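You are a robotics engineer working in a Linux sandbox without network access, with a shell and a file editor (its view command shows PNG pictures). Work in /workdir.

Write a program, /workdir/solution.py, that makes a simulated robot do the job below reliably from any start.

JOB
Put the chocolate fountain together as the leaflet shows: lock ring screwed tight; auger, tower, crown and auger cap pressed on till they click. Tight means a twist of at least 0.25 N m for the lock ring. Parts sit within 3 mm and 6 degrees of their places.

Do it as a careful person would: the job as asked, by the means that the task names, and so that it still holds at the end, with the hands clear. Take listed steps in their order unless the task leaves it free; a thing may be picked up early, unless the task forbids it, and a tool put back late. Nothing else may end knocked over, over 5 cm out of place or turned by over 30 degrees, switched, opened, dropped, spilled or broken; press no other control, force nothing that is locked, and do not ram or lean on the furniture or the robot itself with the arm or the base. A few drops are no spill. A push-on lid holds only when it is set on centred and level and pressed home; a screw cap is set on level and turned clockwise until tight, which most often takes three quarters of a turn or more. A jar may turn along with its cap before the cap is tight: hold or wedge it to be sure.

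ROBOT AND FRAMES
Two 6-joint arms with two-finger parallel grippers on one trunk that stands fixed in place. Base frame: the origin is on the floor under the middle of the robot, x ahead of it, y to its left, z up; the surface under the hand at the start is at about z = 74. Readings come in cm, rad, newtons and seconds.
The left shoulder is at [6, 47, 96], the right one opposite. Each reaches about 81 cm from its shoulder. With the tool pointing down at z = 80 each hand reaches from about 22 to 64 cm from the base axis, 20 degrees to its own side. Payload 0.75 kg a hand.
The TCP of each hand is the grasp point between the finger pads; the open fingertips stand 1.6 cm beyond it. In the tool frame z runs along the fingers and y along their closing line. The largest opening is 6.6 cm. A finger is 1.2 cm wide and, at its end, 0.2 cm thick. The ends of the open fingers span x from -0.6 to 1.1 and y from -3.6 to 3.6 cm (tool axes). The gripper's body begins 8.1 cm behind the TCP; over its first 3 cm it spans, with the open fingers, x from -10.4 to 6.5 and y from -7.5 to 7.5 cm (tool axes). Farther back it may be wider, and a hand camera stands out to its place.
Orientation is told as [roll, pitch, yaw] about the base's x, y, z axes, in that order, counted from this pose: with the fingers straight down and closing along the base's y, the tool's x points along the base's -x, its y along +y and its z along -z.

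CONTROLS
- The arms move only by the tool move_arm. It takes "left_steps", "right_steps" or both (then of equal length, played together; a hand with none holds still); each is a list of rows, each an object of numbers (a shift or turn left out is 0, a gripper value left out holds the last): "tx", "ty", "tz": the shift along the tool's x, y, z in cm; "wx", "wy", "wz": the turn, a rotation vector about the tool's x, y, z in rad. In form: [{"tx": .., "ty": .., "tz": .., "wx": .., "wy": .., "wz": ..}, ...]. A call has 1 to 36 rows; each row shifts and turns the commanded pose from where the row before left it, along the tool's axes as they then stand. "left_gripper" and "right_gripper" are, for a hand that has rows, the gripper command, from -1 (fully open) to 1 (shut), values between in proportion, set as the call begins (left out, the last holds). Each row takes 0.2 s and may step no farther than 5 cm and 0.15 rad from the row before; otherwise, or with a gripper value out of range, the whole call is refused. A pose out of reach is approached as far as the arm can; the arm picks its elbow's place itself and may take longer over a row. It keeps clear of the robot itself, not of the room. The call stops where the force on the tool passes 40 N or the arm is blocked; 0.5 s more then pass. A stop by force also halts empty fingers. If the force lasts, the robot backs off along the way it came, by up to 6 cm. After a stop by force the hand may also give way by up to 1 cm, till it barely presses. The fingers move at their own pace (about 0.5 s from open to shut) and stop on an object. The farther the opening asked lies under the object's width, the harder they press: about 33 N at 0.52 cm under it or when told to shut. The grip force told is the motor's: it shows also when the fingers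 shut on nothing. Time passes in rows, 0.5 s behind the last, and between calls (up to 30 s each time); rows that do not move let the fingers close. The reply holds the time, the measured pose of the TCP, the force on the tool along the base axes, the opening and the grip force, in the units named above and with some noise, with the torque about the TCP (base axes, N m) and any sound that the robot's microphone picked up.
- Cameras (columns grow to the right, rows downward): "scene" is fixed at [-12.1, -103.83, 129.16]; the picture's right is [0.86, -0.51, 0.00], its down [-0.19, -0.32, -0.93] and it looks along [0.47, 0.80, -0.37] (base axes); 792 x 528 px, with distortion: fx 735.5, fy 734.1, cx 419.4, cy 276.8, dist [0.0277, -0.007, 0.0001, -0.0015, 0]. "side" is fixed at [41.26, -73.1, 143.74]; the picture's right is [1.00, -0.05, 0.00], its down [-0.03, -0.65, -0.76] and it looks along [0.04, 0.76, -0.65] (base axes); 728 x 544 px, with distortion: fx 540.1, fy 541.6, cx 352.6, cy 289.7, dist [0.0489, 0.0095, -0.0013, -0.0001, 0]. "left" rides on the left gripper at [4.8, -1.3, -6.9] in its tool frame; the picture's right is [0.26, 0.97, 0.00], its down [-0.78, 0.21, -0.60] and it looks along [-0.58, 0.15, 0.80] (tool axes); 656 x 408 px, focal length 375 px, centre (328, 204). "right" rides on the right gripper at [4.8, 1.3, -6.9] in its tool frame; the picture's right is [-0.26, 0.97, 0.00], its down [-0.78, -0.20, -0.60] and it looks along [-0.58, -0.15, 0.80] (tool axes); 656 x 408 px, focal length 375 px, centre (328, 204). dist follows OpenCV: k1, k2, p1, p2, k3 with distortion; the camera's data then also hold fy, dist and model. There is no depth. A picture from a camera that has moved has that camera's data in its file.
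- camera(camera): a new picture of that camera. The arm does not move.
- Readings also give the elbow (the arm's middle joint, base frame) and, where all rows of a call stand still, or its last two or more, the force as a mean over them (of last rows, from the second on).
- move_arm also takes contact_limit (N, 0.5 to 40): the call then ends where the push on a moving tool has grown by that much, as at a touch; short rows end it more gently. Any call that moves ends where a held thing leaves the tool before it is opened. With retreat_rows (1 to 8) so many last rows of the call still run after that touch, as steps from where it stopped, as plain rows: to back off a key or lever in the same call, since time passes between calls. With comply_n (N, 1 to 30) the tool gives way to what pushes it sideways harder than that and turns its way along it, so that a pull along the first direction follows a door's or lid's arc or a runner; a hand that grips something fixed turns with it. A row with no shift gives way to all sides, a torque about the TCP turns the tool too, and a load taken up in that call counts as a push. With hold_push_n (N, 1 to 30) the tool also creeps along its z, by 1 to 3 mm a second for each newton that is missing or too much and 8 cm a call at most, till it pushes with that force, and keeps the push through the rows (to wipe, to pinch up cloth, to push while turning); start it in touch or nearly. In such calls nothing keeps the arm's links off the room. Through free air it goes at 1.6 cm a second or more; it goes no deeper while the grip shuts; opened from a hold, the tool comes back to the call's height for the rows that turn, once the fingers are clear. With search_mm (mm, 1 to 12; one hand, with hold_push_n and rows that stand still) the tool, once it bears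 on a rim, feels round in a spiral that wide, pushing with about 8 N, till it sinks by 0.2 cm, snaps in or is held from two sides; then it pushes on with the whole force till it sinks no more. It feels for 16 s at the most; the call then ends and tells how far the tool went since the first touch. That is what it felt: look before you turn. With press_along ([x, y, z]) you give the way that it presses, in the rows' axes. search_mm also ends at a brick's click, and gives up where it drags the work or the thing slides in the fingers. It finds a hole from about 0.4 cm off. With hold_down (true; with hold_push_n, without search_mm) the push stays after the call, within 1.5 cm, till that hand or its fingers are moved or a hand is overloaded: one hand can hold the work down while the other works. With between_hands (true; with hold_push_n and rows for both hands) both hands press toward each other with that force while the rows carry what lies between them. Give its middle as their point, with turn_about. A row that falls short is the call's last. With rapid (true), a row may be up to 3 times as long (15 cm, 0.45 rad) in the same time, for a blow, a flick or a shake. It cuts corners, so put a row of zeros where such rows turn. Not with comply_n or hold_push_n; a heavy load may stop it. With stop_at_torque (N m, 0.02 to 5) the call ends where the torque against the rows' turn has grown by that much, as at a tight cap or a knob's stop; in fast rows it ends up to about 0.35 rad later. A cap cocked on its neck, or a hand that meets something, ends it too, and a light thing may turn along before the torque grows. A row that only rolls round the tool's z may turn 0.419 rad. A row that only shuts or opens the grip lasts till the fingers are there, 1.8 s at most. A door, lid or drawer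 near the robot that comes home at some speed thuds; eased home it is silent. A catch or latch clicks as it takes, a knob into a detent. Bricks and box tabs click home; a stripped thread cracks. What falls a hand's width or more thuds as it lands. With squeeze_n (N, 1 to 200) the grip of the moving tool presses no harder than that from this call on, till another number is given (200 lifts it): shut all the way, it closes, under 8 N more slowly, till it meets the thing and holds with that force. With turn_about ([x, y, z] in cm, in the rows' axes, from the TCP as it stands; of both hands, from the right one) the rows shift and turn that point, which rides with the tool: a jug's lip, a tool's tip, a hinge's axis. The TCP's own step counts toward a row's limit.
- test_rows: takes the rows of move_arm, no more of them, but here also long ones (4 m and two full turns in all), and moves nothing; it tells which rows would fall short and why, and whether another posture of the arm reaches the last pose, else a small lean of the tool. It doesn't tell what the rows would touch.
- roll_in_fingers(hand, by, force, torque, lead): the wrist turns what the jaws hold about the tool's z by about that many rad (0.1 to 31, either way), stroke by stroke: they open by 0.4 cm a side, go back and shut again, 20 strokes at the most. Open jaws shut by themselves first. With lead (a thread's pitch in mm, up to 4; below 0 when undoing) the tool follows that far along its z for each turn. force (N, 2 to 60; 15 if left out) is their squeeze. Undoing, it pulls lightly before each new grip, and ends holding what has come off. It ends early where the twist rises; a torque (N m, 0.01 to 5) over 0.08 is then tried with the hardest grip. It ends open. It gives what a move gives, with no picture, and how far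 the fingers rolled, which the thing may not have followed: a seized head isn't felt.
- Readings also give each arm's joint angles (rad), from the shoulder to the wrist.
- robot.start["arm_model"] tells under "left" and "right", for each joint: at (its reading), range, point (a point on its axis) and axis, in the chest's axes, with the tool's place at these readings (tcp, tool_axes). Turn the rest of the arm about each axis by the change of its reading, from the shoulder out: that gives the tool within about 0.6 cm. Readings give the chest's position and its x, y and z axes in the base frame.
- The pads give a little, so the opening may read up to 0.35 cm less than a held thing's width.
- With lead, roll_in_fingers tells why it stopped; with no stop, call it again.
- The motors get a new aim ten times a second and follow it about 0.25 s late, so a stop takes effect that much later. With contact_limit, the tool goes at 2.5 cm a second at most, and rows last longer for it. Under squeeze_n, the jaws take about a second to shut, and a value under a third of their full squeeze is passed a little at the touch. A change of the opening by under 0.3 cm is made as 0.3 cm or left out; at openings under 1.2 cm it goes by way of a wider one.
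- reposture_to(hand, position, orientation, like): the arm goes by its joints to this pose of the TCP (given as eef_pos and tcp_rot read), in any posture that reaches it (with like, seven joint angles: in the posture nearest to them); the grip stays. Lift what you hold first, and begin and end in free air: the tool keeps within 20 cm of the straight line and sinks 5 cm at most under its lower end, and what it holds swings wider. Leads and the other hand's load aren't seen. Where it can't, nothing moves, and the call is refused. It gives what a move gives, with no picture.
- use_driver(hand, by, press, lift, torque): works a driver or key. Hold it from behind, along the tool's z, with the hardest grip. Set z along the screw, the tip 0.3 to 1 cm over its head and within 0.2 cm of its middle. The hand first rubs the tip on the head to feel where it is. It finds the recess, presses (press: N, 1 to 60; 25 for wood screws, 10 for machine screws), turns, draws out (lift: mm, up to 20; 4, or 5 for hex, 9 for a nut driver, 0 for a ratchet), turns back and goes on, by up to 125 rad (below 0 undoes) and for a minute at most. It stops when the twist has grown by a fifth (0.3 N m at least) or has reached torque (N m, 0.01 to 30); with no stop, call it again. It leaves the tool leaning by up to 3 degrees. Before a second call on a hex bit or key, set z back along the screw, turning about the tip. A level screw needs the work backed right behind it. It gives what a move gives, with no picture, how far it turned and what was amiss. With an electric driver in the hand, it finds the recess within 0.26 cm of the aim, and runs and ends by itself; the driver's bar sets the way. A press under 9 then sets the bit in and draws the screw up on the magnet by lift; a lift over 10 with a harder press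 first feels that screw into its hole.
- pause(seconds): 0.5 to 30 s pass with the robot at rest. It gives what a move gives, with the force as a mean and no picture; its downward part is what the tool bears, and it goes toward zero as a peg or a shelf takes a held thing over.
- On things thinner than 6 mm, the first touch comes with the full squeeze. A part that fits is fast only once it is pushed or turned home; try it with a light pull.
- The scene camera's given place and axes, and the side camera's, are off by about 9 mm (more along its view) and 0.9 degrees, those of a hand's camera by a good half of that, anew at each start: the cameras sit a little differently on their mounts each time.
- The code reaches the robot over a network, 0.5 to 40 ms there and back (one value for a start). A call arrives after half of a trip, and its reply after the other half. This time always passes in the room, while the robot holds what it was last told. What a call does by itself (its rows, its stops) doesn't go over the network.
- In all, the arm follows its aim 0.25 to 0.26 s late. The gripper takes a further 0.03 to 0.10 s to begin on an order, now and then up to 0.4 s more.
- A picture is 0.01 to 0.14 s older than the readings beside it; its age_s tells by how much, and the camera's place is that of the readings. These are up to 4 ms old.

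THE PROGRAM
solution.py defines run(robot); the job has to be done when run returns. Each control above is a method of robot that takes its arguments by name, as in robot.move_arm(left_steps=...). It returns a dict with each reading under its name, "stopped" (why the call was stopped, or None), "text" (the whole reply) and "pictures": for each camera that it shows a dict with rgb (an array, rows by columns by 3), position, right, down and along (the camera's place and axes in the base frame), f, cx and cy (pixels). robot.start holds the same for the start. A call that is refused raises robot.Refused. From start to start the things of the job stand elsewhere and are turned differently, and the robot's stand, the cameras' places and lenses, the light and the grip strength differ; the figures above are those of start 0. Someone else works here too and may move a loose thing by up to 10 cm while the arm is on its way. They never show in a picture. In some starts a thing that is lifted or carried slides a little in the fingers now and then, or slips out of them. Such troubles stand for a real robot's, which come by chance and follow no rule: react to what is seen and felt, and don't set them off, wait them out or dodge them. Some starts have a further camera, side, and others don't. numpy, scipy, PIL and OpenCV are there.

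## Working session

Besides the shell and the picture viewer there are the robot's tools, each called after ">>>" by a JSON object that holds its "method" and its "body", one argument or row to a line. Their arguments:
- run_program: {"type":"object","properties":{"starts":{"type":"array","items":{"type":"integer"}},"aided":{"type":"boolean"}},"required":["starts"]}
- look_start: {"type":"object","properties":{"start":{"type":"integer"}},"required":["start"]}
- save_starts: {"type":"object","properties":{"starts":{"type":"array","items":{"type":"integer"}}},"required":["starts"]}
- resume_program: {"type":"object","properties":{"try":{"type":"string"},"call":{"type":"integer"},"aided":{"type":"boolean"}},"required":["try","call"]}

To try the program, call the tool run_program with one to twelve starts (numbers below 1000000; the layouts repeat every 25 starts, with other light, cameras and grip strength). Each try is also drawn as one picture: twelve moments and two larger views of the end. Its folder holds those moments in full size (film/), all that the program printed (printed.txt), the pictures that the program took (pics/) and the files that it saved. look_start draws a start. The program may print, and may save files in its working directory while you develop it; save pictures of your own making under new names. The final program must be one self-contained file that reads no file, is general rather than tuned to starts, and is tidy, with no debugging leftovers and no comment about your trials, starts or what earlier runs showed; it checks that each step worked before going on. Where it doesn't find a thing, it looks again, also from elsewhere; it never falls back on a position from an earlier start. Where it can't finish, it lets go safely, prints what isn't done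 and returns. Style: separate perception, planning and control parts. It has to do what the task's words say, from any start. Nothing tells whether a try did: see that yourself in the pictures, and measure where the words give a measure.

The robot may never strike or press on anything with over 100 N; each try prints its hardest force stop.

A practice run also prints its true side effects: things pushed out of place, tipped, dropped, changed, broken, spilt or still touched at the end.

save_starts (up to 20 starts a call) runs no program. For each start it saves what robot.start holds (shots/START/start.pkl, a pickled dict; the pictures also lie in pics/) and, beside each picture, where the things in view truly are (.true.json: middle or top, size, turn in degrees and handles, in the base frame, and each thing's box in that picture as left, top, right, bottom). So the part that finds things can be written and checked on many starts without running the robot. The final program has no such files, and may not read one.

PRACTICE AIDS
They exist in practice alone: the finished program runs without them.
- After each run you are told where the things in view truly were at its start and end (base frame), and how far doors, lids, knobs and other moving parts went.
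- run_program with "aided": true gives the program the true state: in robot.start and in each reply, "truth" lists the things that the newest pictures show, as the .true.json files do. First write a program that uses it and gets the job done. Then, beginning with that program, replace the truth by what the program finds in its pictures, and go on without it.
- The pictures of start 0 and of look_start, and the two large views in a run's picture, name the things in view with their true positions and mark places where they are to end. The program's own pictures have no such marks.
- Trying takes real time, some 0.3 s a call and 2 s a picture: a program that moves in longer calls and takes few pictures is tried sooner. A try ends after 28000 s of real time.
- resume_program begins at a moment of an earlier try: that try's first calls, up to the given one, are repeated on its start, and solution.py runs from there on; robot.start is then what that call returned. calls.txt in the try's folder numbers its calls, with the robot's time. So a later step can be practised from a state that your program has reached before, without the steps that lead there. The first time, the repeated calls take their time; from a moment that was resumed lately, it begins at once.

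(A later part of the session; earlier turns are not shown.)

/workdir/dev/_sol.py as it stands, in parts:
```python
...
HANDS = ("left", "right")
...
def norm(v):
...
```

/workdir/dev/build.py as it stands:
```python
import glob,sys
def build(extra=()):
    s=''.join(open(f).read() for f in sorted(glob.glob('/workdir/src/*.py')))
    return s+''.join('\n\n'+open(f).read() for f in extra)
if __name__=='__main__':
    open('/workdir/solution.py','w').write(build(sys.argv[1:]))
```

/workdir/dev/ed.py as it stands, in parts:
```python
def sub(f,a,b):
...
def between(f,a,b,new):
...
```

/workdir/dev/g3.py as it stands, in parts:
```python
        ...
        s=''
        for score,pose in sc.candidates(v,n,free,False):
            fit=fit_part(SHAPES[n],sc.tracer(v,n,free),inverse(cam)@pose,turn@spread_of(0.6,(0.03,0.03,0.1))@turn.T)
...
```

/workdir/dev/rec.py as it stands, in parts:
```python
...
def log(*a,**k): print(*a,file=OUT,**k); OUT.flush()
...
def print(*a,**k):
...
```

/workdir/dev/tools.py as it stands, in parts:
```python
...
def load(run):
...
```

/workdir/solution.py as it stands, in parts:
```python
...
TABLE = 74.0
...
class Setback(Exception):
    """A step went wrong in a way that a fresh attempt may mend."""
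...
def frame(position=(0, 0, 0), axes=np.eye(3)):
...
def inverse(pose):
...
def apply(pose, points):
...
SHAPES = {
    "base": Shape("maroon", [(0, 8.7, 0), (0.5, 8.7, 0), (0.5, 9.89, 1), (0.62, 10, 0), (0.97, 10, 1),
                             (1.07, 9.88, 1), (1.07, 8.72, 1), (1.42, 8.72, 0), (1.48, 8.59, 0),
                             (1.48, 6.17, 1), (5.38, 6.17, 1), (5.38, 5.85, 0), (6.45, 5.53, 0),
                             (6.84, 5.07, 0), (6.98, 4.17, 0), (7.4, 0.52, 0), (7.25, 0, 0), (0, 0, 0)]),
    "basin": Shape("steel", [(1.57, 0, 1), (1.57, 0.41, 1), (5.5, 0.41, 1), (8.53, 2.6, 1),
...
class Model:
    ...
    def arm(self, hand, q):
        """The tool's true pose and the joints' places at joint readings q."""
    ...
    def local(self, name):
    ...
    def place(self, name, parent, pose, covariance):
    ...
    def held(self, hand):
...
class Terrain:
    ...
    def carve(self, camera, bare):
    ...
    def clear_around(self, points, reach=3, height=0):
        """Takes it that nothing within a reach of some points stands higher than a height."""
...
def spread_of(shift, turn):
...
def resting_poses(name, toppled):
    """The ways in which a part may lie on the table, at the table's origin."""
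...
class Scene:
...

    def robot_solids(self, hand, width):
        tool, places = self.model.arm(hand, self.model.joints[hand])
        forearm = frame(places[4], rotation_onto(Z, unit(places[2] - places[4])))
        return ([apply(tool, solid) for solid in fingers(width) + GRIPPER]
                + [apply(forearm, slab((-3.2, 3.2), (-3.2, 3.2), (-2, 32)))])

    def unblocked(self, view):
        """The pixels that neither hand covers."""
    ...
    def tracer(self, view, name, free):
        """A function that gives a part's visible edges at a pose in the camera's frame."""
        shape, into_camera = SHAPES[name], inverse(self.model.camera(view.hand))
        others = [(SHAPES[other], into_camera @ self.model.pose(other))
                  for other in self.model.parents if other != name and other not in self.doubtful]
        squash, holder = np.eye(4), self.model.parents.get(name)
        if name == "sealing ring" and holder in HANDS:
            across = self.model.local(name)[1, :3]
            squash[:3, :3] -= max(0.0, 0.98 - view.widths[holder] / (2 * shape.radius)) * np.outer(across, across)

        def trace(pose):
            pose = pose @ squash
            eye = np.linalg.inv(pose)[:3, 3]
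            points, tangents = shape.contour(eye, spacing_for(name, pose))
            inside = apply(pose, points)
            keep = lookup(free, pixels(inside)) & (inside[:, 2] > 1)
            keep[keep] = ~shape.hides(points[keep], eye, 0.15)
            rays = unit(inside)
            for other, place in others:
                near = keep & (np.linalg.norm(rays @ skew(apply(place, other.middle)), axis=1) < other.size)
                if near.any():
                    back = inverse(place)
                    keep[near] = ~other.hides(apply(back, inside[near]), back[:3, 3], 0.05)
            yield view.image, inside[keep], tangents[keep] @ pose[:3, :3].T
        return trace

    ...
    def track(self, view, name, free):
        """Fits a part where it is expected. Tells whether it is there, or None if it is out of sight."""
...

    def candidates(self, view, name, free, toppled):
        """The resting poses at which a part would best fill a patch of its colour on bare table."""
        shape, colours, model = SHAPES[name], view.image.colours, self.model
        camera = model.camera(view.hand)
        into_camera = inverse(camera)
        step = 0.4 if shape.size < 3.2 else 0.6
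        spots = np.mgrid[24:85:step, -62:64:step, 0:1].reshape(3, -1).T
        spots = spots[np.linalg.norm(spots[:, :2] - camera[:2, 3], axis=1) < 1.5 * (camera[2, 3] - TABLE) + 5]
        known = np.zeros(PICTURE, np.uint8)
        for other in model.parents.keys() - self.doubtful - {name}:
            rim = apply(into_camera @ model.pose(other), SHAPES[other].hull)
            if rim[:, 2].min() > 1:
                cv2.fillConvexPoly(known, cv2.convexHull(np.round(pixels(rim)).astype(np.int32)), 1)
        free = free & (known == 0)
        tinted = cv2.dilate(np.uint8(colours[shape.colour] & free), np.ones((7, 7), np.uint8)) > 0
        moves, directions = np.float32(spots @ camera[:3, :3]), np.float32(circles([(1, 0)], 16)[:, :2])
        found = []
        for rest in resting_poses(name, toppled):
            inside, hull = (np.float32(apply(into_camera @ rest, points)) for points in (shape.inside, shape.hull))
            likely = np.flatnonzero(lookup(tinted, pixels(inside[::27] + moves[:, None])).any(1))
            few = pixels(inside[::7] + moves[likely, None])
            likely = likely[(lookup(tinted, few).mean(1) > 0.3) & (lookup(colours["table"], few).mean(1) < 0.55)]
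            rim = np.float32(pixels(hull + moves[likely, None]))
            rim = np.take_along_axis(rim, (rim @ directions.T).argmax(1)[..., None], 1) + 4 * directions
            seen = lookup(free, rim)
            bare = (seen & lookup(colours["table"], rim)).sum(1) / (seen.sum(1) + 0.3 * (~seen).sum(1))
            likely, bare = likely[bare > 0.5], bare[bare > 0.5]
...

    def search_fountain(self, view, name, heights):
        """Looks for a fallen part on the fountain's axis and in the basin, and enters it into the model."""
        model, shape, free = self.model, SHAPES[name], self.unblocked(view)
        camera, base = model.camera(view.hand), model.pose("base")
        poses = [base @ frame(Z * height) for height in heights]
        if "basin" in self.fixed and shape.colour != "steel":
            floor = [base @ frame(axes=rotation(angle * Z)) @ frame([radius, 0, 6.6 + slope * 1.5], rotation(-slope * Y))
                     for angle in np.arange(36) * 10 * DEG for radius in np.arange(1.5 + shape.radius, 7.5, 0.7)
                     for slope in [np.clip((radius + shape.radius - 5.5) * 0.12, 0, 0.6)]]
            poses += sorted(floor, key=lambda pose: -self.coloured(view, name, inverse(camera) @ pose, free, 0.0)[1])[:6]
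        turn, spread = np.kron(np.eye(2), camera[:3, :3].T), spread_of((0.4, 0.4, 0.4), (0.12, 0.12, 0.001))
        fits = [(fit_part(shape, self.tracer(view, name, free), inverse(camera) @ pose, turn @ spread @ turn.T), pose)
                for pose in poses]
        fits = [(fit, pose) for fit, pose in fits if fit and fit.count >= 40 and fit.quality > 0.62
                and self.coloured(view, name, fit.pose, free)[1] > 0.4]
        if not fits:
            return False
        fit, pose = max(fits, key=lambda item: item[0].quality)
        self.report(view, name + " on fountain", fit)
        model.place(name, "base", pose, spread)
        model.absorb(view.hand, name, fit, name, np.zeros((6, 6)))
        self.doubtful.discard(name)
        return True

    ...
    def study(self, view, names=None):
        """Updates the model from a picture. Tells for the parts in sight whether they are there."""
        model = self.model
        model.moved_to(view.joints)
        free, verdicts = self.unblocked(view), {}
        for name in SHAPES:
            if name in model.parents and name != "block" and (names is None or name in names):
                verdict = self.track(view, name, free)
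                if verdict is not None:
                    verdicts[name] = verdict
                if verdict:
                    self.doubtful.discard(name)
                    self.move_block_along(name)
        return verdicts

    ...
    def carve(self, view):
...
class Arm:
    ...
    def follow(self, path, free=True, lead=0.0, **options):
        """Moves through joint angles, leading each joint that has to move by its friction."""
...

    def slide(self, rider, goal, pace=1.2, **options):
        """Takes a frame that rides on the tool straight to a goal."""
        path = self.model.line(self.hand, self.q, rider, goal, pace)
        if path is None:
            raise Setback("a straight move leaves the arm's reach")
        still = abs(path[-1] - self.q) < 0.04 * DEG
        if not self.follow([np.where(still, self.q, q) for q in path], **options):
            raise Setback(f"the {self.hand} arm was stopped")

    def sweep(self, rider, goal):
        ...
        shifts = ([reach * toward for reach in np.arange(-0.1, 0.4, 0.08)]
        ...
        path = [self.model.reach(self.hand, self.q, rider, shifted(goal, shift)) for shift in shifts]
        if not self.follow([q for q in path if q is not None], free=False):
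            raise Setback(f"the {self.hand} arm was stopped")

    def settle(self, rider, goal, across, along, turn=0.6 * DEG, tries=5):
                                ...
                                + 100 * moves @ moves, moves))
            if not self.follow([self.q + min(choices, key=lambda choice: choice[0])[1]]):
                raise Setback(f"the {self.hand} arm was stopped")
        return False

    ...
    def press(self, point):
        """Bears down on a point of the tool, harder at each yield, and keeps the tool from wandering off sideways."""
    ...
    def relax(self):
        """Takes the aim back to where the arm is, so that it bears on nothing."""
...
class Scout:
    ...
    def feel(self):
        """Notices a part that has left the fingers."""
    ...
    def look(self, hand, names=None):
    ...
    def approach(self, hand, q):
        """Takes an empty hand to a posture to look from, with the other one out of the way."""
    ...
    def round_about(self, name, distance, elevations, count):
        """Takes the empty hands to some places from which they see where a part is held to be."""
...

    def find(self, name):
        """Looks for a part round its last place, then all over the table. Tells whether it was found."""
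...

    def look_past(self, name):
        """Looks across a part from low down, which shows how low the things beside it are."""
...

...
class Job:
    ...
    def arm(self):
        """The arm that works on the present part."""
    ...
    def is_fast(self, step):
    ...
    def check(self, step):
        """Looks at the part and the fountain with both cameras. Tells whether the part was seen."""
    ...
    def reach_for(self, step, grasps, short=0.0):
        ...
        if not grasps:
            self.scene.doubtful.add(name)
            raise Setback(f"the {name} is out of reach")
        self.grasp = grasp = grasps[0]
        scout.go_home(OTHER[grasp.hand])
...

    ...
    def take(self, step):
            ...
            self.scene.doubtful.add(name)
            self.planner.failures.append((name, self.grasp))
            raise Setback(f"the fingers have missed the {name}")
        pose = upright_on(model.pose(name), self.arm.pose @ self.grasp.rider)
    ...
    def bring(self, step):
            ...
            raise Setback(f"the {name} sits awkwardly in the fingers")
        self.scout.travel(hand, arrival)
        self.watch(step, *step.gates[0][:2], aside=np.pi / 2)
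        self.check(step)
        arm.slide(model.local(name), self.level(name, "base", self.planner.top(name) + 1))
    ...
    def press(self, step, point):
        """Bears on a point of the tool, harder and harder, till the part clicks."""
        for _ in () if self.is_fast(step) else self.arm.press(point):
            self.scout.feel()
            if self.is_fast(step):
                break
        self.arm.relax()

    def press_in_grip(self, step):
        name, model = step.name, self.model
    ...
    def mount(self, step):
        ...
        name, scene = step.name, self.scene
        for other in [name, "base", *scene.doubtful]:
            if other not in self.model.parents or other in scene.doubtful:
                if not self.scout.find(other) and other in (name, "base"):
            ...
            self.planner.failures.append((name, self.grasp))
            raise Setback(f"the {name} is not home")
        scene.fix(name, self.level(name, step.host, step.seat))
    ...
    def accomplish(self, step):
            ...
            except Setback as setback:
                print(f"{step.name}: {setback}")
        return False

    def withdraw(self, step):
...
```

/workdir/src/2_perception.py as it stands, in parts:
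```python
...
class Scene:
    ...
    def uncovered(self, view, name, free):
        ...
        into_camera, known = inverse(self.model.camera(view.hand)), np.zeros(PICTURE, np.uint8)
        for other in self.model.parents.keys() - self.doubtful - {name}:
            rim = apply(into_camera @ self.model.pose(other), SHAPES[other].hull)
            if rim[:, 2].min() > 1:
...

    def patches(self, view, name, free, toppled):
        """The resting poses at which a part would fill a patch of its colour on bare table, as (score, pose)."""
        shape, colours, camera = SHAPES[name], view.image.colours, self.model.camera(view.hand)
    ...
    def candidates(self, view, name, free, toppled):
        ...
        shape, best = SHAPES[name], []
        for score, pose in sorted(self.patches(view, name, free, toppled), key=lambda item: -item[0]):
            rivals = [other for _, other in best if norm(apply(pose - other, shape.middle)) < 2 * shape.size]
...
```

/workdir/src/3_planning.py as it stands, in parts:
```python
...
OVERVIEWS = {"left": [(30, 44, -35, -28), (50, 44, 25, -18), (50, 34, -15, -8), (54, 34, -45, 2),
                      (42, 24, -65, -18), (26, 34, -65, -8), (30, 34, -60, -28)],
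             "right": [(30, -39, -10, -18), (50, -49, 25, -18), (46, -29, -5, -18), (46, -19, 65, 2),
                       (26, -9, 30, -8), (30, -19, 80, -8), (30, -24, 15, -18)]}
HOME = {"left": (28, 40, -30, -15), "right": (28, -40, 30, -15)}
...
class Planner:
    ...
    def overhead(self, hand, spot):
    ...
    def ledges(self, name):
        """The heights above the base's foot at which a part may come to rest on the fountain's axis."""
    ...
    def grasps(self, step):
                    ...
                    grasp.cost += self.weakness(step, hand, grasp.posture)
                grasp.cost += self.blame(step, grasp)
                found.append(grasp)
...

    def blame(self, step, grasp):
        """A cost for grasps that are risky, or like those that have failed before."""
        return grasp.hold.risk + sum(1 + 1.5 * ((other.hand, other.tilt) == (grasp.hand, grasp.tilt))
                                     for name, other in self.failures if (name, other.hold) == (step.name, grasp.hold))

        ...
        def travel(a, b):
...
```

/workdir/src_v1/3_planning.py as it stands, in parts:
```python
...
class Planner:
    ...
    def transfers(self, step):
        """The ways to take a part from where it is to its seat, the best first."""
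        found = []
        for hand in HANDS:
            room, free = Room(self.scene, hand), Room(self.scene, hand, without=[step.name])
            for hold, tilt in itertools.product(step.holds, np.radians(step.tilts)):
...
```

```bash
cd /workdir/dev; cat > g4.py <<'E'
from tools import *
for d in sorted(glob.glob('/workdir/runs/0[12]*')):
    run=os.path.basename(d)
    if not os.path.exists(d+'/log.pkl'): continue
    try: L=pickle.load(open(d+'/log.pkl','rb'))
    except Exception: continue
    last={}; t=0; near={}; out=[]
    for n,k,r in L:
        if isinstance(r,str): continue
        t=r.get('t',t)
        if 'left_eef_pos' in r:
            for nm,(c,_) in last.items():
                if min(norm(np.array(r[h+'_eef_pos'])-c) for h in HANDS)<(12 if 'basin' in nm else 7.5) and min(r[h+'_width'] for h in HANDS)<9: near[nm]=near.get(nm,0)+(min(r[h+'_finger_force'] for h in HANDS)>-1 and max(r[h+'_finger_force'] for h in HANDS)>0.6)
        for x in r.get('truth',[]) if n in('camera','start') else []:
            if 'centre' not in x: continue
            c=np.array(x['centre']); nm=x['name']
            if nm in last and norm(c-last[nm][0])>0.8 and not near.get(nm): out.append(f"{nm} {c-last[nm][0]} t{last[nm][1]:.0f}-{t:.0f}")
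            last[nm]=(c,t)
    if out: print(run,out[:5])
E
python g4.py | cut -c1-260
```

```text
010_start0 ['basket slat [ 0.  -3.2  0. ] t4-4', 'basket slat [ 0.  -3.2  0. ] t4-4', 'basket slat [ 0.  -3.2  0. ] t4-4', 'basket slat [0.  9.6 0. ] t4-6', 'basket slat [ 0.  -3.2  0. ] t6-6']
011_start0 ['basket slat [ 0.  -3.2  0. ] t4-4', 'basket slat [ 0.  -3.2  0. ] t4-4', 'basket slat [ 0.  -3.2  0. ] t4-4', 'basket slat [0.  9.6 0. ] t4-6', 'basket slat [ 0.  -3.2  0. ] t6-6']
012_start0 ['basket slat [ 0.  -3.2  0. ] t96-96', 'basket slat [ 0.  -3.2  0. ] t96-96', 'basket slat [0.  6.4 0. ] t96-97', 'basket slat [ 0.  -3.2  0. ] t97-97', 'basket slat [ 0.  -3.2  0. ] t97-97']
013_start0 ['basket slat [ 0.  -3.2  0. ] t96-96', 'basket slat [ 0.  -3.2  0. ] t96-96', 'basket slat [0.  6.4 0. ] t96-97', 'basket slat [ 0.  -3.2  0. ] t97-97', 'basket slat [ 0.  -3.2  0. ] t97-97']
014_start0 ['basket slat [ 0.  -3.2  0. ] t144-144', 'basket slat [ 0.  -3.2  0. ] t144-144', 'basket slat [0.  6.4 0. ] t144-146', 'basket slat [ 0.  -3.2  0. ] t146-146', 'basket slat [ 0.  -3.2  0. ] t146-146']
015_start0 ['basket slat [ 0.  -3.2  0. ] t144-144', 'basket slat [ 0.  -3.2  0. ] t144-144', 'basket slat [0.  6.4 0. ] t144-146', 'basket slat [ 0.  -3.2  0. ] t146-146', 'basket slat [ 0.  -3.2  0. ] t146-146']
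016_start0 ['basket slat [ 0.  -3.2  0. ] t144-144', 'basket slat [ 0.  -3.2  0. ] t144-144', 'basket slat [0.  6.4 0. ] t144-146', 'basket slat [ 0.  -3.2  0. ] t146-146', 'basket slat [ 0.  -3.2  0. ] t146-146']
018_start0 ['basket slat [ 0.  -3.2  0. ] t316-316', 'basket slat [ 0.  -3.2  0. ] t316-316', 'basket slat [0.  6.4 0. ] t316-317', 'basket slat [ 0.  -3.2  0. ] t317-317', 'basket slat [ 0.  -3.2  0. ] t317-317']
019_start0 ['basket slat [ 0.  -3.2  0. ] t370-370', 'basket slat [ 0.  -3.2  0. ] t370-370', 'basket slat [ 0.  -3.2  0. ] t370-370', 'basket slat [0.  9.6 0. ] t370-371', 'basket slat [ 0.  -3.2  0. ] t371-371']
021_start1 ['basket slat [ 0.  -3.2  0. ] t4-4', 'basket slat [ 0.  -3.2  0. ] t4-4', 'basket slat [ 0.  -3.2  0. ] t4-4', 'basket slat [0.  9.6 0. ] t4-6', 'basket slat [ 0.  -3.2  0. ] t6-6']
021_start2 ['basket slat [ 0.  -3.2  0. ] t4-4', 'basket slat [ 0.  -3.2  0. ] t4-4', 'basket slat [ 0.  -3.2  0. ] t4-4', 'basket slat [0.  9.6 0. ] t4-6', 'basket slat [ 0.  -3.2  0. ] t6-6']
021_start3 ['basket slat [ 0.  -3.2  0. ] t4-4', 'basket slat [ 0.  -3.2  0. ] t4-4', 'basket slat [0.  6.4 0. ] t4-6', 'basket slat [ 0.  -3.2  0. ] t6-6', 'basket slat [ 0.  -3.2  0. ] t6-6']
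021_start4 ['basket slat [ 0.  -3.2  0. ] t4-4', 'basket slat [ 0.  -3.2  0. ] t4-4', 'basket slat [ 0.  -3.2  0. ] t4-4', 'basket slat [0.  9.6 0. ] t4-6', 'basket slat [ 0.  -3.2  0. ] t6-6']
022_start1 ['basket slat [ 0.  -3.2  0. ] t4-4', 'basket slat [ 0.  -3.2  0. ] t4-4', 'basket slat [ 0.  -3.2  0. ] t4-4', 'basket slat [0.  9.6 0. ] t4-6', 'basket slat [ 0.  -3.2  0. ] t6-6']
022_start2 ['basket slat [ 0.  -3.2  0. ] t4-4', 'basket slat [ 0.  -3.2  0. ] t4-4', 'basket slat [ 0.  -3.2  0. ] t4-4', 'basket slat [0.  9.6 0. ] t4-6', 'basket slat [ 0.  -3.2  0. ] t6-6']
022_start3 ['basket slat [ 0.  -3.2  0. ] t4-4', 'basket slat [ 0.  -3.2  0. ] t4-4', 'basket slat [0.  6.4 0. ] t4-6', 'basket slat [ 0.  -3.2  0. ] t6-6', 'basket slat [ 0.  -3.2  0. ] t6-6']
022_start4 ['basket slat [ 0.  -3.2  0. ] t4-4', 'basket slat [ 0.  -3.2  0. ] t4-4', 'basket slat [ 0.  -3.2  0. ] t4-4', 'basket slat [0.  9.6 0. ] t4-6', 'basket slat [ 0.  -3.2  0. ] t6-6']
023_start1 ['basket slat [ 0.  -3.2  0. ] t4-4', 'basket slat [ 0.  -3.2  0. ] t4-4', 'basket slat [ 0.  -3.2  0. ] t4-4', 'basket slat [0.  9.6 0. ] t4-6', 'basket slat [ 0.  -3.2  0. ] t6-6']
023_start2 ['basket slat [ 0.  -3.2  0. ] t4-4', 'basket slat [ 0.  -3.2  0. ] t4-4', 'basket slat [ 0.  -3.2  0. ] t4-4', 'basket slat [0.  9.6 0. ] t4-6', 'basket slat [ 0.  -3.2  0. ] t6-6']
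023_start3 ['basket slat [ 0.  -3.2  0. ] t4-4', 'basket slat [ 0.  -3.2  0. ] t4-4', 'basket slat [0.  6.4 0. ] t4-6', 'basket slat [ 0.  -3.2  0. ] t6-6', 'basket slat [ 0.  -3.2  0. ] t6-6']
023_start4 ['basket slat [ 0.  -3.2  0. ] t4-4', 'basket slat [ 0.  -3.2  0. ] t4-4', 'basket slat [ 0.  -3.2  0. ] t4-4', 'basket slat [0.  9.6 0. ] t4-6', 'basket slat [ 0.  -3.2  0. ] t6-6']
024_start1 ['basket slat [ 0.  -3.2  0. ] t4-4', 'basket slat [ 0.  -3.2  0. ] t4-4', 'basket slat [ 0.  -3.2  0. ] t4-4', 'basket slat [0.  9.6 0. ] t4-6', 'basket slat [ 0.  -3.2  0. ] t6-6']
024_start5 ['basket slat [ 0.  -3.2  0. ] t4-4', 'basket slat [ 0.  -3.2  0. ] t4-4', 'basket slat [ 0.  -3.2  0. ] t4-4', 'basket slat [0.  9.6 0. ] t4-6', 'basket slat [ 0.  -3.2  0. ] t6-6']
024_start6 ['basket slat [ 0.  -3.2  0. ] t4-4', 'basket slat [ 0.  -3.2  0. ] t4-4', 'basket slat [ 0.  -3.2  0. ] t4-4', 'basket slat [0.  9.6 0. ] t4-6', 'basket slat [ 0.  -3.2  0. ] t6-6']
024_start7 ['basket slat [ 0.  -3.2  0. ] t0-0', 'basket slat [0.  3.2 0. ] t0-4', 'basket slat [ 0.  -3.2  0. ] t4-4', 'basket slat [ 0.  -3.2  0. ] t4-4', 'basket slat [0.  6.4 0. ] t4-6']
024_start8 ['basket slat [ 0.  -3.2  0. ] t0-0', 'basket slat [0.  3.2 0. ] t0-4', 'basket slat [ 0.  -3.2  0. ] t4-4', 'basket slat [ 0.  -3.2  0. ] t4-4', 'basket slat [ 0.  -3.2  0. ] t4-4']
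025_start10 ['basket slat [ 0.  -3.2  0. ] t4-4', 'basket slat [ 0.  -3.2  0. ] t4-4', 'basket slat [ 0.  -3.2  0. ] t4-4', 'basket slat [0.  9.6 0. ] t4-6', 'basket slat [ 0.  -3.2  0. ] t6-6']
025_start11 ['basket slat [ 0.  -3.2  0. ] t0-0', 'basket slat [0.  3.2 0. ] t0-4', 'basket slat [ 0.  -3.2  0. ] t4-4', 'basket slat [ 0.  -3.2  0. ] t4-4', 'basket slat [ 0.  -3.2  0. ] t4-4']
025_start6 ['basket slat [ 0.  -3.2  0. ] t4-4', 'basket slat [ 0.  -3.2  0. ] t4-4', 'basket slat [ 0.  -3.2  0. ] t4-4', 'basket slat [0.  9.6 0. ] t4-6', 'basket slat [ 0.  -3.2  0. ] t6-6']
025_start7 ['basket slat [ 0.  -3.2  0. ] t0-0', 'basket slat [0.  3.2 0. ] t0-4', 'basket slat [ 0.  -3.2  0. ] t4-4', 'basket slat [ 0.  -3.2  0. ] t4-4', 'basket slat [0.  6.4 0. ] t4-6']
025_start8 ['basket slat [ 0.  -3.2  0. ] t0-0', 'basket slat [0.  3.2 0. ] t0-4', 'basket slat [ 0.  -3.2  0. ] t4-4', 'basket slat [ 0.  -3.2  0. ] t4-4', 'basket slat [ 0.  -3.2  0. ] t4-4']
025_start9 ['basket slat [ 0.  -3.2  0. ] t4-4', 'basket slat [ 0.  -3.2  0. ] t4-4', 'basket slat [ 0.  -3.2  0. ] t4-4', 'basket slat [0.  9.6 0. ] t4-6', 'basket slat [ 0.  -3.2  0. ] t6-6']
```

```bash
cd /workdir/dev; sed -i "s/if 'centre' not in x: continue/if 'centre' not in x or 'slat' in x['name']: continue/" g4.py; python g4.py | cut -c1-260
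```

```text
016_start0 ['auger [-0.1 -0.1  5.3] t319-323', 'auger [-15.  -32.1   7.8] t323-330']
018_start0 ['auger [-0.1  0.1  5. ] t319-325', 'auger [-15.3 -32.3   7.6] t325-334']
023_start1 ['auger [0.  0.  5.1] t294-297', 'auger [-16.9 -29.5   7.5] t297-303']
023_start2 ['auger [ 0.  -0.1  4.8] t343-348', 'auger [ -1.3 -35.4   7.2] t348-357']
023_start3 ['auger [-0.2  0.1  4.9] t305-310', 'auger [  6.6 -36.1   7.7] t310-317']
023_start4 ['auger [-0.2  0.   5. ] t331-337', 'auger [-17.4 -37.1   7.7] t337-346']
024_start5 ['auger [ 0.  -0.1  4.8] t306-310', 'auger [-14.  -27.3   7.9] t310-316']
024_start6 ['auger [0.1 0.1 4.8] t327-333', 'auger [ -5.9 -39.    8. ] t333-339']
024_start7 ['auger [-0.1 -0.1  4.8] t328-332', 'auger [ -4.7 -39.3   7.8] t332-338']
024_start8 ['auger [-0.1  0.1  4.8] t370-375', 'auger [  0.2 -34.4   7.5] t375-381']
025_start10 ['auger [0.1 0.1 4.8] t328-331', 'auger [-20.5 -31.    7.9] t331-337']
025_start11 ['auger [0.1 0.  5.1] t377-380', 'auger [ -0.9 -33.3   7.7] t380-388']
025_start6 ['auger [0.  0.2 4.9] t352-356', 'auger [ -6.3 -38.9   7.6] t356-362']
025_start8 ['auger [-0.2  0.   4.8] t329-334', 'auger [  1.2 -34.4   7.6] t334-340']
025_start9 ['auger [0. 0. 5.] t304-307', 'auger [-24.6 -34.2   7.5] t307-313']
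```

```bash
cd /workdir/dev; python - <<'E'
from ed import *
# perception: trusted parts, search for the fountain by its basin
sub('P','''        others = [(SHAPES[other], into_camera @ self.model.pose(other))
                  for other in self.model.parents if other != name and other not in self.doubtful]
''','''        others = [(SHAPES[other], into_camera @ self.model.pose(other)) for other in self.trusted() if other != name]
''')
sub('P','''    def robot_solids(self''','''    def trusted(self):
        """The parts whose places are not in doubt."""
        return [name for name, parent in self.model.parents.items() if not {name, parent} & self.doubtful]

    def robot_solids(self''')
sub('P','''        for other in self.model.parents.keys() - self.doubtful - {name}:
            rim''','''        for other in set(self.trusted()) - {name}:
            rim''')
sub('P','''    def patches(self, view, name, free, toppled):
        """The resting poses at which a part would fill a patch of its colour on bare table, as (score, pose)."""''',
'''    def patches(self, view, name, free, rests):
        """Where a part, resting in one of some ways, would fill a patch of its colour, as (score, pose)."""''')
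sub('P','''        for rest in resting_poses(name, toppled):
            inside, hull''','''        for rest in rests:
            inside, hull''')
sub('P','''    def candidates(self, view, name, free, toppled):''','''    def candidates(self, view, name, free, rests):''')
sub('P','''self.patches(view, name, free, toppled)''','''self.patches(view, name, free, rests)''')
sub('P','''        found = []
        for score, pose in self.candidates(view, "block" if standing_auger else name, free, toppled):
''','''        found, sign = [], "block" if standing_auger else name
        for score, pose in self.candidates(view, sign, free, resting_poses(sign, toppled)):
''')
sub('P','''    def search_fountain(self''','''    def search_base(self, view):
        """Looks for the base by the basin that covers it, and enters it into the model."""
        model, free = self.model, self.unblocked(view)
        before, seat, spread = model.pose("base"), model.local("basin"), spread_of((1, 1, 0.01), 0.001)
        candidates = self.candidates(view, "basin", free, [frame(Z * TABLE) @ seat])
        self.doubtful.discard("base")
        for _, pose in candidates:
            model.place("base", None, pose @ inverse(seat), spread)
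            if self.track(view, "basin", free):
                return True
        model.place("base", None, before, spread)
        self.doubtful.add("base")
        return False

    def search_fountain(self''')
sub('P','''        for name in SHAPES:
            if name in model.parents and name != "block" and (names is None or name in names):
''','''        for name in SHAPES:
            if (name in model.parents and name != "block" and (names is None or name in names)
                    and model.parents[name] not in self.doubtful):
''')
between('J','''    def find(self''','''    def look_past''','''    def outlooks(self, name):
        """Takes the empty hands round a part's last place, then all over the table."""
        if name in self.model.parents:
            yield from self.round_about(name, 36, (62, 74, 86), 2)
            yield from self.round_about(name, 28, (35, 50), 2)
        for hand in HANDS:
            for spot in OVERVIEWS[hand] + [HOME[hand]]:
                if not self.model.held(hand) and self.approach(hand, self.planner.overhead(hand, spot)):
                    yield hand

    def search(self, view, name):
        """Looks for a part in a picture, in every place and pose that it may have got into."""
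        scene = self.scene
        if name == "base":
            return scene.search_base(view) if "basin" in scene.fixed else scene.search([view], name)
        return (scene.search([view], name) or scene.search([view], name, toppled=True)
                or scene.search_fountain(view, name, self.planner.ledges(name)))

    def find(self, name):
        """Looks for a part from place to place, and confirms a sighting from close by. Tells whether it was found."""
        model, scene = self.model, self.scene
        sign = "basin" if name == "base" and "basin" in scene.fixed else name
        for hand in self.outlooks(name):
            view = self.rig.view(hand)
            scene.study(view, model.parents.keys() - {name})
            scene.carve(view)
            if self.search(view, name):
                if any(self.look(eye).get(sign) for eye in self.round_about(sign, 28, (45, 60), 2)):
                    scene.terrain.clear_around(apply(model.pose(sign), SHAPES[sign].inside))
                    return True
                scene.doubtful.add(name)
        return False

''')
# blame in one place
sub('J','''            self.scene.doubtful.add(name)
            self.planner.failures.append((name, self.grasp))
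            raise Setback(f"the fingers''','''            self.scene.doubtful.add(name)
            raise Setback(f"the fingers''')
sub('J','''            self.planner.failures.append((name, self.grasp))
            raise Setback(f"the {name} is not home")''','''            raise Setback(f"the {name} is not home")''')
sub('J','''            self.arm.relax()
            self.planner.failures.append((name, self.grasp))
''','''            self.arm.relax()
''')
sub('J','''                print(f"{step.name}: {setback}")
''','''                print(f"{step.name}: {setback}")
                self.planner.failures += [self.grasp] * bool(self.grasp)
''')
sub('L','''        return grasp.hold.risk + sum(1 + 1.5 * ((other.hand, other.tilt) == (grasp.hand, grasp.tilt))
                                     for name, other in self.failures if (name, other.hold) == (step.name, grasp.hold))''',
'''        return grasp.hold.risk + sum(1 + 1.5 * ((other.hand, other.tilt) == (grasp.hand, grasp.tilt))
                                     for other in self.failures if other.hold == grasp.hold)''')
s=open('/workdir/src/3_planning.py').read().replace('self.blame(step, grasp)','self.blame(grasp)').replace('def blame(self, step, grasp)','def blame(self, grasp)'); open('/workdir/src/3_planning.py','w').write(s)
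sub('J','''        self.scout.travel(hand, arrival)
''','''        self.scout.travel(hand, arrival)
        self.check(step)
''')
# one way to give up a move
sub('C','''        if not self.follow([np.where(still, self.q, q) for q in path], **options):
            raise Setback(f"the {self.hand} arm was stopped")
''','''        self.go([np.where(still, self.q, q) for q in path], **options)
''')
sub('C','''        if not self.follow([q for q in path if q is not None], free=False):
            raise Setback(f"the {self.hand} arm was stopped")
''','''        self.go([q for q in path if q is not None], free=False)
''')
sub('C','''            if not self.follow([self.q + min(choices, key=lambda choice: choice[0])[1]]):
                raise Setback(f"the {self.hand} arm was stopped")
''','''            self.go([self.q + min(choices, key=lambda choice: choice[0])[1]])
''')
sub('C','''    def slide(self''','''    def go(self, path, **options):
        """Follows a path on which nothing should stop the arm."""
        if not self.follow(path, **options):
            raise Setback(f"the {self.hand} hand has lost its load" if self.dropped else
                          f"the {self.hand} arm was stopped")

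    def slide(self''')
sub('J','''        for _ in () if self.is_fast(step) else self.arm.press(point):
            self.scout.feel()
            if self.is_fast(step):
                break
        self.arm.relax()
''','''        pushes = self.arm.press(point)
        while not self.is_fast(step) and next(pushes, False):
            self.scout.feel()
        self.arm.relax()
''')
sub('C','''                return
            yield
''','''                return
            yield True
''')
sub('J','''        for other in [name, "base", *scene.doubtful]:
''','''        for other in ["base", name, *scene.doubtful]:
''')
E
grep -n "def ledges" -A8 ../src/3_planning.py | head -3; sed -i "s/sc.candidates(v,n,free,False)/sc.candidates(v,n,free,resting_poses(n,False))/" g3.py; python build.py rec.py; python -c "
import ast;ast.parse(open('/workdir/solution.py').read())"; python bench.py new base basin
```

```text
208:    def ledges(self, name):
209-        """The heights above the base's foot at which a part may come to rest on the fountain's axis."""
210-        step = next(step for step in STEPS if step.name == name)
base          visible 37 found 37 all found 44 false [] t 0.03 per run [3, 5, 4, 3, 4, 5, 4, 5, 3, 2, 6]
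basin         visible 37 found 37 all found 60 false [] t 0.03 per run [6, 5, 6, 6, 5, 6, 6, 4, 6, 6, 4]
```

>>> {"method": "run_program", "body": {
  "starts": [7,8,9,6,10,12,13,14],
  "aided": true
}}

```text
start 7: the program ran to its end; ended at 678 s after 646 calls; force stops 0; side effects: none; picture: runs/026_start7/film.png
truly, at the start (base frame, cm): fountain base middle [42.2, 5.5, 79.0], turned 175.0 degrees; fountain basin middle [37.9, 26.1, 76.0], turned 92.0 degrees; sealing ring middle [56.7, 9.6, 74.4], turned -48.0 degrees; large tier middle [36.4, -17.0, 75.8], turned 62.0 degrees; medium tier middle [54.3, -15.0, 75.5], turned -18.0 degrees; small tier middle [68.7, -25.0, 75.3], turned 151.0 degrees; lock ring middle [35.3, 41.1, 74.7], turned -176.0 degrees; auger middle [46.9, 45.0, 82.8], turned 64.0 degrees; fountain tower middle [39.8, -38.6, 76.2], turned 7.0 degrees; fountain crown middle [56.4, -0.2, 75.3], turned -61.0 degrees; auger cap middle [59.9, 40.4, 74.9], turned -166.0 degrees; auger block middle [46.9, 45.0, 74.9], turned -116.0 degrees; basket slat middle [43.5, -45.7, 76.4], turned 0.0 degrees; basket slat middle [43.5, -48.9, 76.4], turned 0.0 degrees
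truly, at the end (base frame, cm): fountain base middle [42.2, 5.5, 79.0], turned 174.0 degrees; fountain basin middle [42.2, 5.5, 82.2], turned 68.0 degrees; sealing ring middle [42.2, 5.4, 81.0], turned -8.0 degrees; large tier middle [42.3, 5.5, 86.5], turned 41.0 degrees; medium tier middle [42.2, 5.5, 90.2], turned 6.0 degrees; small tier middle [42.2, 5.5, 93.7], turned -172.0 degrees; lock ring middle [42.2, 5.5, 82.1], turned 131.0 degrees; auger middle [42.2, 5.5, 90.9], turned 12.0 degrees; fountain tower middle [42.2, 5.5, 89.6], turned -115.0 degrees; fountain crown middle [42.2, 5.5, 96.7], turned -81.0 degrees; auger cap middle [42.2, 5.5, 99.1], turned 149.0 degrees; basket slat middle [43.5, -45.7, 76.4], turned 0.0 degrees; basket slat middle [43.5, -48.9, 76.4], turned 0.0 degrees; basket slat middle [43.5, -52.1, 76.4], turned 0.0 degrees; slat block middle [43.5, -50.5, 74.9], turned -90.0 degrees; basket slat middle [43.5, -55.3, 76.4], turned 0.0 degrees
The fountain is put together.

start 8: the program ran to its end; ended at 679 s after 683 calls; force stops 0; side effects: none; picture: runs/026_start8/film.png
truly, at the start (base frame, cm): fountain base middle [52.5, 6.1, 79.0], turned 165.0 degrees; fountain basin middle [35.7, 43.6, 76.0], turned 105.0 degrees; sealing ring middle [32.7, 0.6, 74.4], turned 149.0 degrees; large tier middle [36.9, -13.6, 75.8], turned 177.0 degrees; medium tier middle [54.4, -13.8, 75.5], turned 35.0 degrees; small tier middle [32.8, -30.6, 75.3], turned -126.0 degrees; lock ring middle [38.0, 9.9, 74.7], turned 28.0 degrees; auger middle [51.0, 40.6, 82.8], turned 88.0 degrees; fountain tower middle [65.4, -32.3, 76.2], turned -47.0 degrees; fountain crown middle [49.3, -27.0, 75.3], turned -134.0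 degrees; auger cap middle [55.8, 26.1, 74.9], turned -54.0 degrees; auger block middle [51.0, 40.6, 74.9], turned -92.0 degrees; basket slat middle [43.5, -45.7, 76.4], turned 0.0 degrees; basket slat middle [43.5, -48.9, 76.4], turned 0.0 degrees
truly, at the end (base frame, cm): fountain base middle [50.6, 5.3, 79.0], turned 147.0 degrees; fountain basin middle [50.5, 5.3, 82.2], turned 46.0 degrees; sealing ring middle [50.5, 5.3, 81.0], turned 151.0 degrees; large tier middle [50.5, 5.3, 86.5], turned 167.0 degrees; medium tier middle [50.6, 5.3, 90.2], turned 55.0 degrees; small tier middle [50.6, 5.3, 93.7], turned 15.0 degrees; lock ring middle [50.6, 5.3, 82.1], turned 5.0 degrees; auger middle [50.6, 5.3, 90.9], turned 59.0 degrees; fountain tower middle [50.6, 5.3, 89.6], turned -136.0 degrees; fountain crown middle [50.6, 5.3, 96.7], turned -116.0 degrees; auger cap middle [50.6, 5.3, 99.1], turned -68.0 degrees; basket slat middle [43.5, -45.7, 76.4], turned 0.0 degrees; basket slat middle [43.5, -48.9, 76.4], turned 0.0 degrees; basket slat middle [43.5, -52.1, 76.4], turned 0.0 degrees; slat block middle [43.5, -50.5, 74.9], turned -90.0 degrees; basket slat middle [43.5, -55.3, 76.4], turned 0.0 degrees
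The fountain is put together.

start 9: the program ran to its end; ended at 651 s after 620 calls; force stops 0; side effects: none; picture: runs/026_start9/film.png
truly, at the start (base frame, cm): fountain base middle [37.4, 6.7, 79.0], turned 160.0 degrees; fountain basin middle [37.1, 28.0, 76.0], turned 86.0 degrees; sealing ring middle [53.6, 18.4, 74.4], turned -156.0 degrees; large tier middle [35.3, -15.9, 75.8], turned 78.0 degrees; medium tier middle [55.3, 0.2, 75.5], turned 1.0 degrees; small tier middle [36.4, -37.3, 75.3], turned 94.0 degrees; lock ring middle [69.5, 30.5, 74.7], turned 72.0 degrees; auger middle [61.9, 40.8, 82.8], turned 77.0 degrees; fountain tower middle [58.5, -35.8, 76.2], turned 15.0 degrees; fountain crown middle [55.6, -21.7, 75.3], turned -104.0 degrees; auger cap middle [43.7, 47.9, 74.9], turned 20.0 degrees; auger block middle [61.9, 40.8, 74.9], turned -103.0 degrees; basket slat middle [43.5, -45.7, 76.4], turned 0.0 degrees
truly, at the end (base frame, cm): fountain base middle [37.4, 6.7, 79.0], turned 161.0 degrees; fountain basin middle [37.4, 6.7, 82.2], turned 71.0 degrees; sealing ring middle [37.5, 6.8, 81.0], turned -177.0 degrees; large tier middle [37.4, 6.8, 86.5], turned 65.0 degrees; medium tier middle [37.4, 6.8, 90.2], turned 3.0 degrees; small tier middle [37.4, 6.8, 93.7], turned -113.0 degrees; lock ring middle [37.4, 6.7, 82.1], turned -1.0 degrees; auger middle [37.4, 6.7, 90.9], turned 41.0 degrees; fountain tower middle [37.4, 6.7, 89.6], turned -152.0 degrees; fountain crown middle [37.4, 6.7, 96.7], turned -72.0 degrees; auger cap middle [37.4, 6.7, 99.1], turned -27.0 degrees; basket slat middle [43.5, -45.7, 76.4], turned 0.0 degrees; basket slat middle [43.5, -48.9, 76.4], turned 0.0 degrees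; basket slat middle [43.5, -52.1, 76.4], turned 0.0 degrees; slat block middle [43.5, -50.5, 74.9], turned -90.0 degrees; basket slat middle [43.5, -55.3, 76.4], turned 0.0 degrees
The fountain is put together.

start 6: the program ran to its end; ended at 676 s after 653 calls; force stops 0; side effects: none; picture: runs/026_start6/film.png
truly, at the start (base frame, cm): fountain base middle [47.0, 7.0, 79.0], turned -136.0 degrees; fountain basin middle [36.9, 31.9, 76.0], turned 83.0 degrees; sealing ring middle [71.8, 35.3, 74.4], turned -30.0 degrees; large tier middle [30.8, -19.3, 75.8], turned 10.0 degrees; medium tier middle [58.1, -12.6, 75.5], turned -3.0 degrees; small tier middle [31.9, -35.5, 75.3], turned 80.0 degrees; lock ring middle [52.5, 23.9, 74.7], turned -146.0 degrees; auger middle [52.8, 45.7, 82.8], turned 80.0 degrees; fountain tower middle [49.1, -33.0, 76.2], turned 28.0 degrees; fountain crown middle [62.8, -26.1, 75.3], turned 66.0 degrees; auger cap middle [61.7, 35.2, 74.9], turned 45.0 degrees; auger block middle [52.8, 45.7, 74.9], turned -100.0 degrees
truly, at the end (base frame, cm): fountain base middle [46.7, 7.0, 79.0], turned -137.0 degrees; fountain basin middle [46.7, 7.1, 82.2], turned 67.0 degrees; sealing ring middle [46.7, 7.1, 81.0], turned -36.0 degrees; large tier middle [46.7, 7.1, 86.5], turned -100.0 degrees; medium tier middle [46.7, 7.0, 90.2], turned 18.0 degrees; small tier middle [46.8, 7.0, 93.7], turned -119.0 degrees; lock ring middle [46.7, 7.0, 82.1], turned -169.0 degrees; auger middle [46.7, 7.0, 90.9], turned 34.0 degrees; fountain tower middle [46.7, 7.0, 89.6], turned -127.0 degrees; fountain crown middle [46.7, 7.0, 96.7], turned 101.0 degrees; auger cap middle [46.7, 7.0, 99.1], turned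 15.0 degrees; basket slat middle [43.5, -45.7, 76.4], turned 0.0 degrees; basket slat middle [43.5, -48.9, 76.4], turned 0.0 degrees; basket slat middle [43.5, -52.1, 76.4], turned 0.0 degrees; slat block middle [43.5, -50.5, 74.9], turned -90.0 degrees; basket slat middle [43.5, -55.3, 76.4], turned 0.0 degrees
The fountain is put together.

start 10: the program ran to its end; ended at 694 s after 665 calls; force stops 0; side effects: none; picture: runs/026_start10/film.png
truly, at the start (base frame, cm): fountain base middle [35.3, 7.7, 79.0], turned 136.0 degrees; fountain basin middle [36.5, 31.8, 76.0], turned 179.0 degrees; sealing ring middle [51.1, 14.2, 74.4], turned -135.0 degrees; large tier middle [35.2, -13.4, 75.8], turned 96.0 degrees; medium tier middle [56.6, -10.5, 75.5], turned 174.0 degrees; small tier middle [36.4, -35.0, 75.3], turned -137.0 degrees; lock ring middle [53.5, 3.5, 74.7], turned -149.0 degrees; auger middle [55.4, 39.4, 82.8], turned 90.0 degrees; fountain tower middle [55.1, -34.1, 76.2], turned 78.0 degrees; fountain crown middle [67.5, -26.4, 75.3], turned -133.0 degrees; auger cap middle [60.1, 12.0, 74.9], turned -177.0 degrees; auger block middle [55.4, 39.4, 74.9], turned -90.0 degrees; basket slat middle [43.5, -45.7, 76.4], turned 0.0 degrees
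truly, at the end (base frame, cm): fountain base middle [34.7, 7.8, 79.0], turned 132.0 degrees; fountain basin middle [34.7, 7.7, 82.2], turned 148.0 degrees; sealing ring middle [34.7, 7.8, 81.0], turned -91.0 degrees; large tier middle [34.7, 7.9, 86.5], turned 80.0 degrees; medium tier middle [34.7, 7.9, 90.2], turned -155.0 degrees; small tier middle [34.7, 7.9, 93.7], turned -86.0 degrees; lock ring middle [34.7, 7.8, 82.1], turned -121.0 degrees; auger middle [34.7, 7.8, 90.9], turned 50.0 degrees; fountain tower middle [34.7, 7.8, 89.6], turned -117.0 degrees; fountain crown middle [34.7, 7.8, 96.7], turned -86.0 degrees; auger cap middle [34.7, 7.8, 99.1], turned 156.0 degrees; basket slat middle [43.5, -45.7, 76.4], turned 0.0 degrees; basket slat middle [43.5, -48.9, 76.4], turned 0.0 degrees; basket slat middle [43.5, -52.1, 76.4], turned 0.0 degrees; slat block middle [43.5, -50.5, 74.9], turned -90.0 degrees; basket slat middle [43.5, -55.3, 76.4], turned 0.0 degrees
The fountain is put together.

start 12: the program ran to its end; ended at 272 s after 248 calls; force stops 0; side effects: none; picture: runs/026_start12/film.png
truly, at the start (base frame, cm): fountain base middle [43.9, 13.8, 79.0], turned 79.0 degrees; fountain basin middle [36.7, 33.7, 76.0], turned 95.0 degrees; sealing ring middle [57.5, 24.7, 74.4], turned -82.0 degrees; large tier middle [34.5, -8.3, 75.8], turned 81.0 degrees; medium tier middle [54.8, -11.3, 75.5], turned -12.0 degrees; small tier middle [32.7, -33.5, 75.3], turned 95.0 degrees; lock ring middle [59.2, 6.9, 74.7], turned -48.0 degrees; auger middle [64.6, 32.4, 82.8], turned 102.0 degrees; fountain tower middle [64.4, -27.0, 76.2], turned 170.0 degrees; fountain crown middle [42.5, -27.9, 75.3], turned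 -128.0 degrees; auger cap middle [51.5, 27.0, 74.9], turned -155.0 degrees; auger block middle [64.6, 32.4, 74.9], turned -78.0 degrees
truly, at the end (base frame, cm): fountain base middle [43.8, 13.8, 79.0], turned 79.0 degrees; fountain basin middle [43.9, 13.8, 82.2], turned 79.0 degrees; sealing ring middle [43.9, 13.8, 81.0], turned -119.0 degrees; large tier middle [34.5, -8.3, 75.8], turned 81.0 degrees; medium tier middle [54.8, -11.3, 75.5], turned -12.0 degrees; small tier middle [32.7, -33.5, 75.3], turned 95.0 degrees; lock ring middle [59.2, 6.9, 74.7], turned -48.0 degrees; auger middle [64.6, 32.4, 82.8], turned 102.0 degrees; fountain tower middle [64.4, -27.0, 76.2], turned 170.0 degrees; fountain crown middle [42.5, -27.9, 75.3], turned -128.0 degrees; auger cap middle [51.5, 27.0, 74.9], turned -155.0 degrees; basket slat middle [43.5, -45.7, 76.4], turned 0.0 degrees; basket slat middle [43.5, -48.9, 76.4], turned 0.0 degrees; basket slat middle [43.5, -52.1, 76.4], turned 0.0 degrees; slat block middle [43.5, -50.5, 74.9], turned -90.0 degrees; basket slat middle [43.5, -55.3, 76.4], turned 0.0 degrees
lock ring: the lock ring is out of reach
lock ring: the lock ring is out of reach
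lock ring: the lock ring is out of reach
lock ring: the lock ring is out of reach
lock ring: the lock ring is out of reach
lock ring: the lock ring is out of reach
lock ring: the lock ring is out of reach
Not put on: lock ring, auger, tower, large tier, medium tier, small tier, crown, auger cap

start 13: the program ran to its end; ended at 739 s after 698 calls; force stops 0; side effects: none; picture: runs/026_start13/film.png
truly, at the start (base frame, cm): fountain base middle [42.1, 5.7, 79.0], turned 57.0 degrees; fountain basin middle [36.7, 32.6, 76.0], turned -96.0 degrees; sealing ring middle [62.9, 44.7, 74.4], turned 74.0 degrees; large tier middle [34.5, -14.8, 75.8], turned 90.0 degrees; medium tier middle [50.3, -13.9, 75.5], turned 91.0 degrees; small tier middle [36.1, -32.6, 75.3], turned -157.0 degrees; lock ring middle [70.9, 33.4, 74.7], turned 150.0 degrees; auger middle [54.3, 34.8, 82.8], turned 111.0 degrees; fountain tower middle [52.1, -26.6, 76.2], turned 134.0 degrees; fountain crown middle [62.7, -39.0, 75.3], turned -99.0 degrees; auger cap middle [46.7, 49.4, 74.9], turned 60.0 degrees; auger block middle [54.3, 34.8, 74.9], turned -69.0 degrees
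truly, at the end (base frame, cm): fountain base middle [41.7, 5.5, 79.0], turned 53.0 degrees; fountain basin middle [41.7, 5.5, 82.2], turned -114.0 degrees; sealing ring middle [41.7, 5.6, 81.0], turned 21.0 degrees; large tier middle [41.7, 5.5, 86.5], turned 71.0 degrees; medium tier middle [41.7, 5.6, 90.2], turned 117.0 degrees; small tier middle [41.7, 5.6, 93.7], turned -144.0 degrees; lock ring middle [41.7, 5.5, 82.1], turned 92.0 degrees; auger middle [41.7, 5.5, 90.9], turned 77.0 degrees; fountain tower middle [41.7, 5.5, 89.6], turned -123.0 degrees; fountain crown middle [41.7, 5.5, 96.7], turned 17.0 degrees; auger cap middle [41.7, 5.5, 99.1], turned 11.0 degrees; basket slat middle [43.5, -45.7, 76.4], turned 0.0 degrees; basket slat middle [43.5, -48.9, 76.4], turned 0.0 degrees; basket slat middle [43.5, -52.1, 76.4], turned 0.0 degrees; slat block middle [43.5, -50.5, 74.9], turned -90.0 degrees; basket slat middle [43.5, -55.3, 76.4], turned 0.0 degrees
lock ring: the lock ring is not where it was
auger: the auger is not where it was
The fountain is put together.

start 14: the program ran to its end; ended at 675 s after 652 calls; force stops 0; side effects: none; picture: runs/026_start14/film.png
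truly, at the start (base frame, cm): fountain base middle [41.1, 5.9, 79.0], turned -172.0 degrees; fountain basin middle [36.6, 31.6, 76.0], turned 82.0 degrees; sealing ring middle [31.1, 49.4, 74.4], turned -8.0 degrees; large tier middle [35.5, -12.3, 75.8], turned 88.0 degrees; medium tier middle [53.2, -14.4, 75.5], turned -121.0 degrees; small tier middle [34.7, -28.1, 75.3], turned 108.0 degrees; lock ring middle [53.4, 22.9, 74.7], turned -97.0 degrees; auger middle [60.3, 37.2, 82.8], turned 75.0 degrees; fountain tower middle [36.0, -38.8, 76.2], turned -163.0 degrees; fountain crown middle [53.9, -31.3, 75.3], turned 16.0 degrees; auger cap middle [51.3, 39.1, 74.9], turned -39.0 degrees; auger block middle [60.3, 37.2, 74.9], turned -105.0 degrees; fountain leaflet middle [75.0, 4.6, 87.3], turned -81.0 degrees
truly, at the end (base frame, cm): fountain base middle [41.0, 6.4, 79.0], turned -168.0 degrees; fountain basin middle [41.0, 6.4, 82.2], turned 72.0 degrees; sealing ring middle [41.0, 6.4, 81.0], turned -61.0 degrees; large tier middle [41.0, 6.3, 86.5], turned 68.0 degrees; medium tier middle [41.0, 6.4, 90.2], turned -95.0 degrees; small tier middle [41.0, 6.4, 93.7], turned 101.0 degrees; lock ring middle [41.0, 6.4, 82.1], turned -131.0 degrees; auger middle [41.0, 6.4, 90.9], turned 29.0 degrees; fountain tower middle [41.0, 6.4, 89.6], turned -116.0 degrees; fountain crown middle [41.0, 6.4, 96.7], turned 71.0 degrees; auger cap middle [41.0, 6.4, 99.1], turned -83.0 degrees; basket slat middle [43.5, -45.7, 76.4], turned 0.0 degrees; basket slat middle [43.5, -48.9, 76.4], turned 0.0 degrees; basket slat middle [43.5, -52.1, 76.4], turned 0.0 degrees; slat block middle [43.5, -50.5, 74.9], turned -90.0 degrees; basket slat middle [43.5, -55.3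, 76.4], turned 0.0 degrees
tower: the tower is not where it was
The fountain is put together.
```

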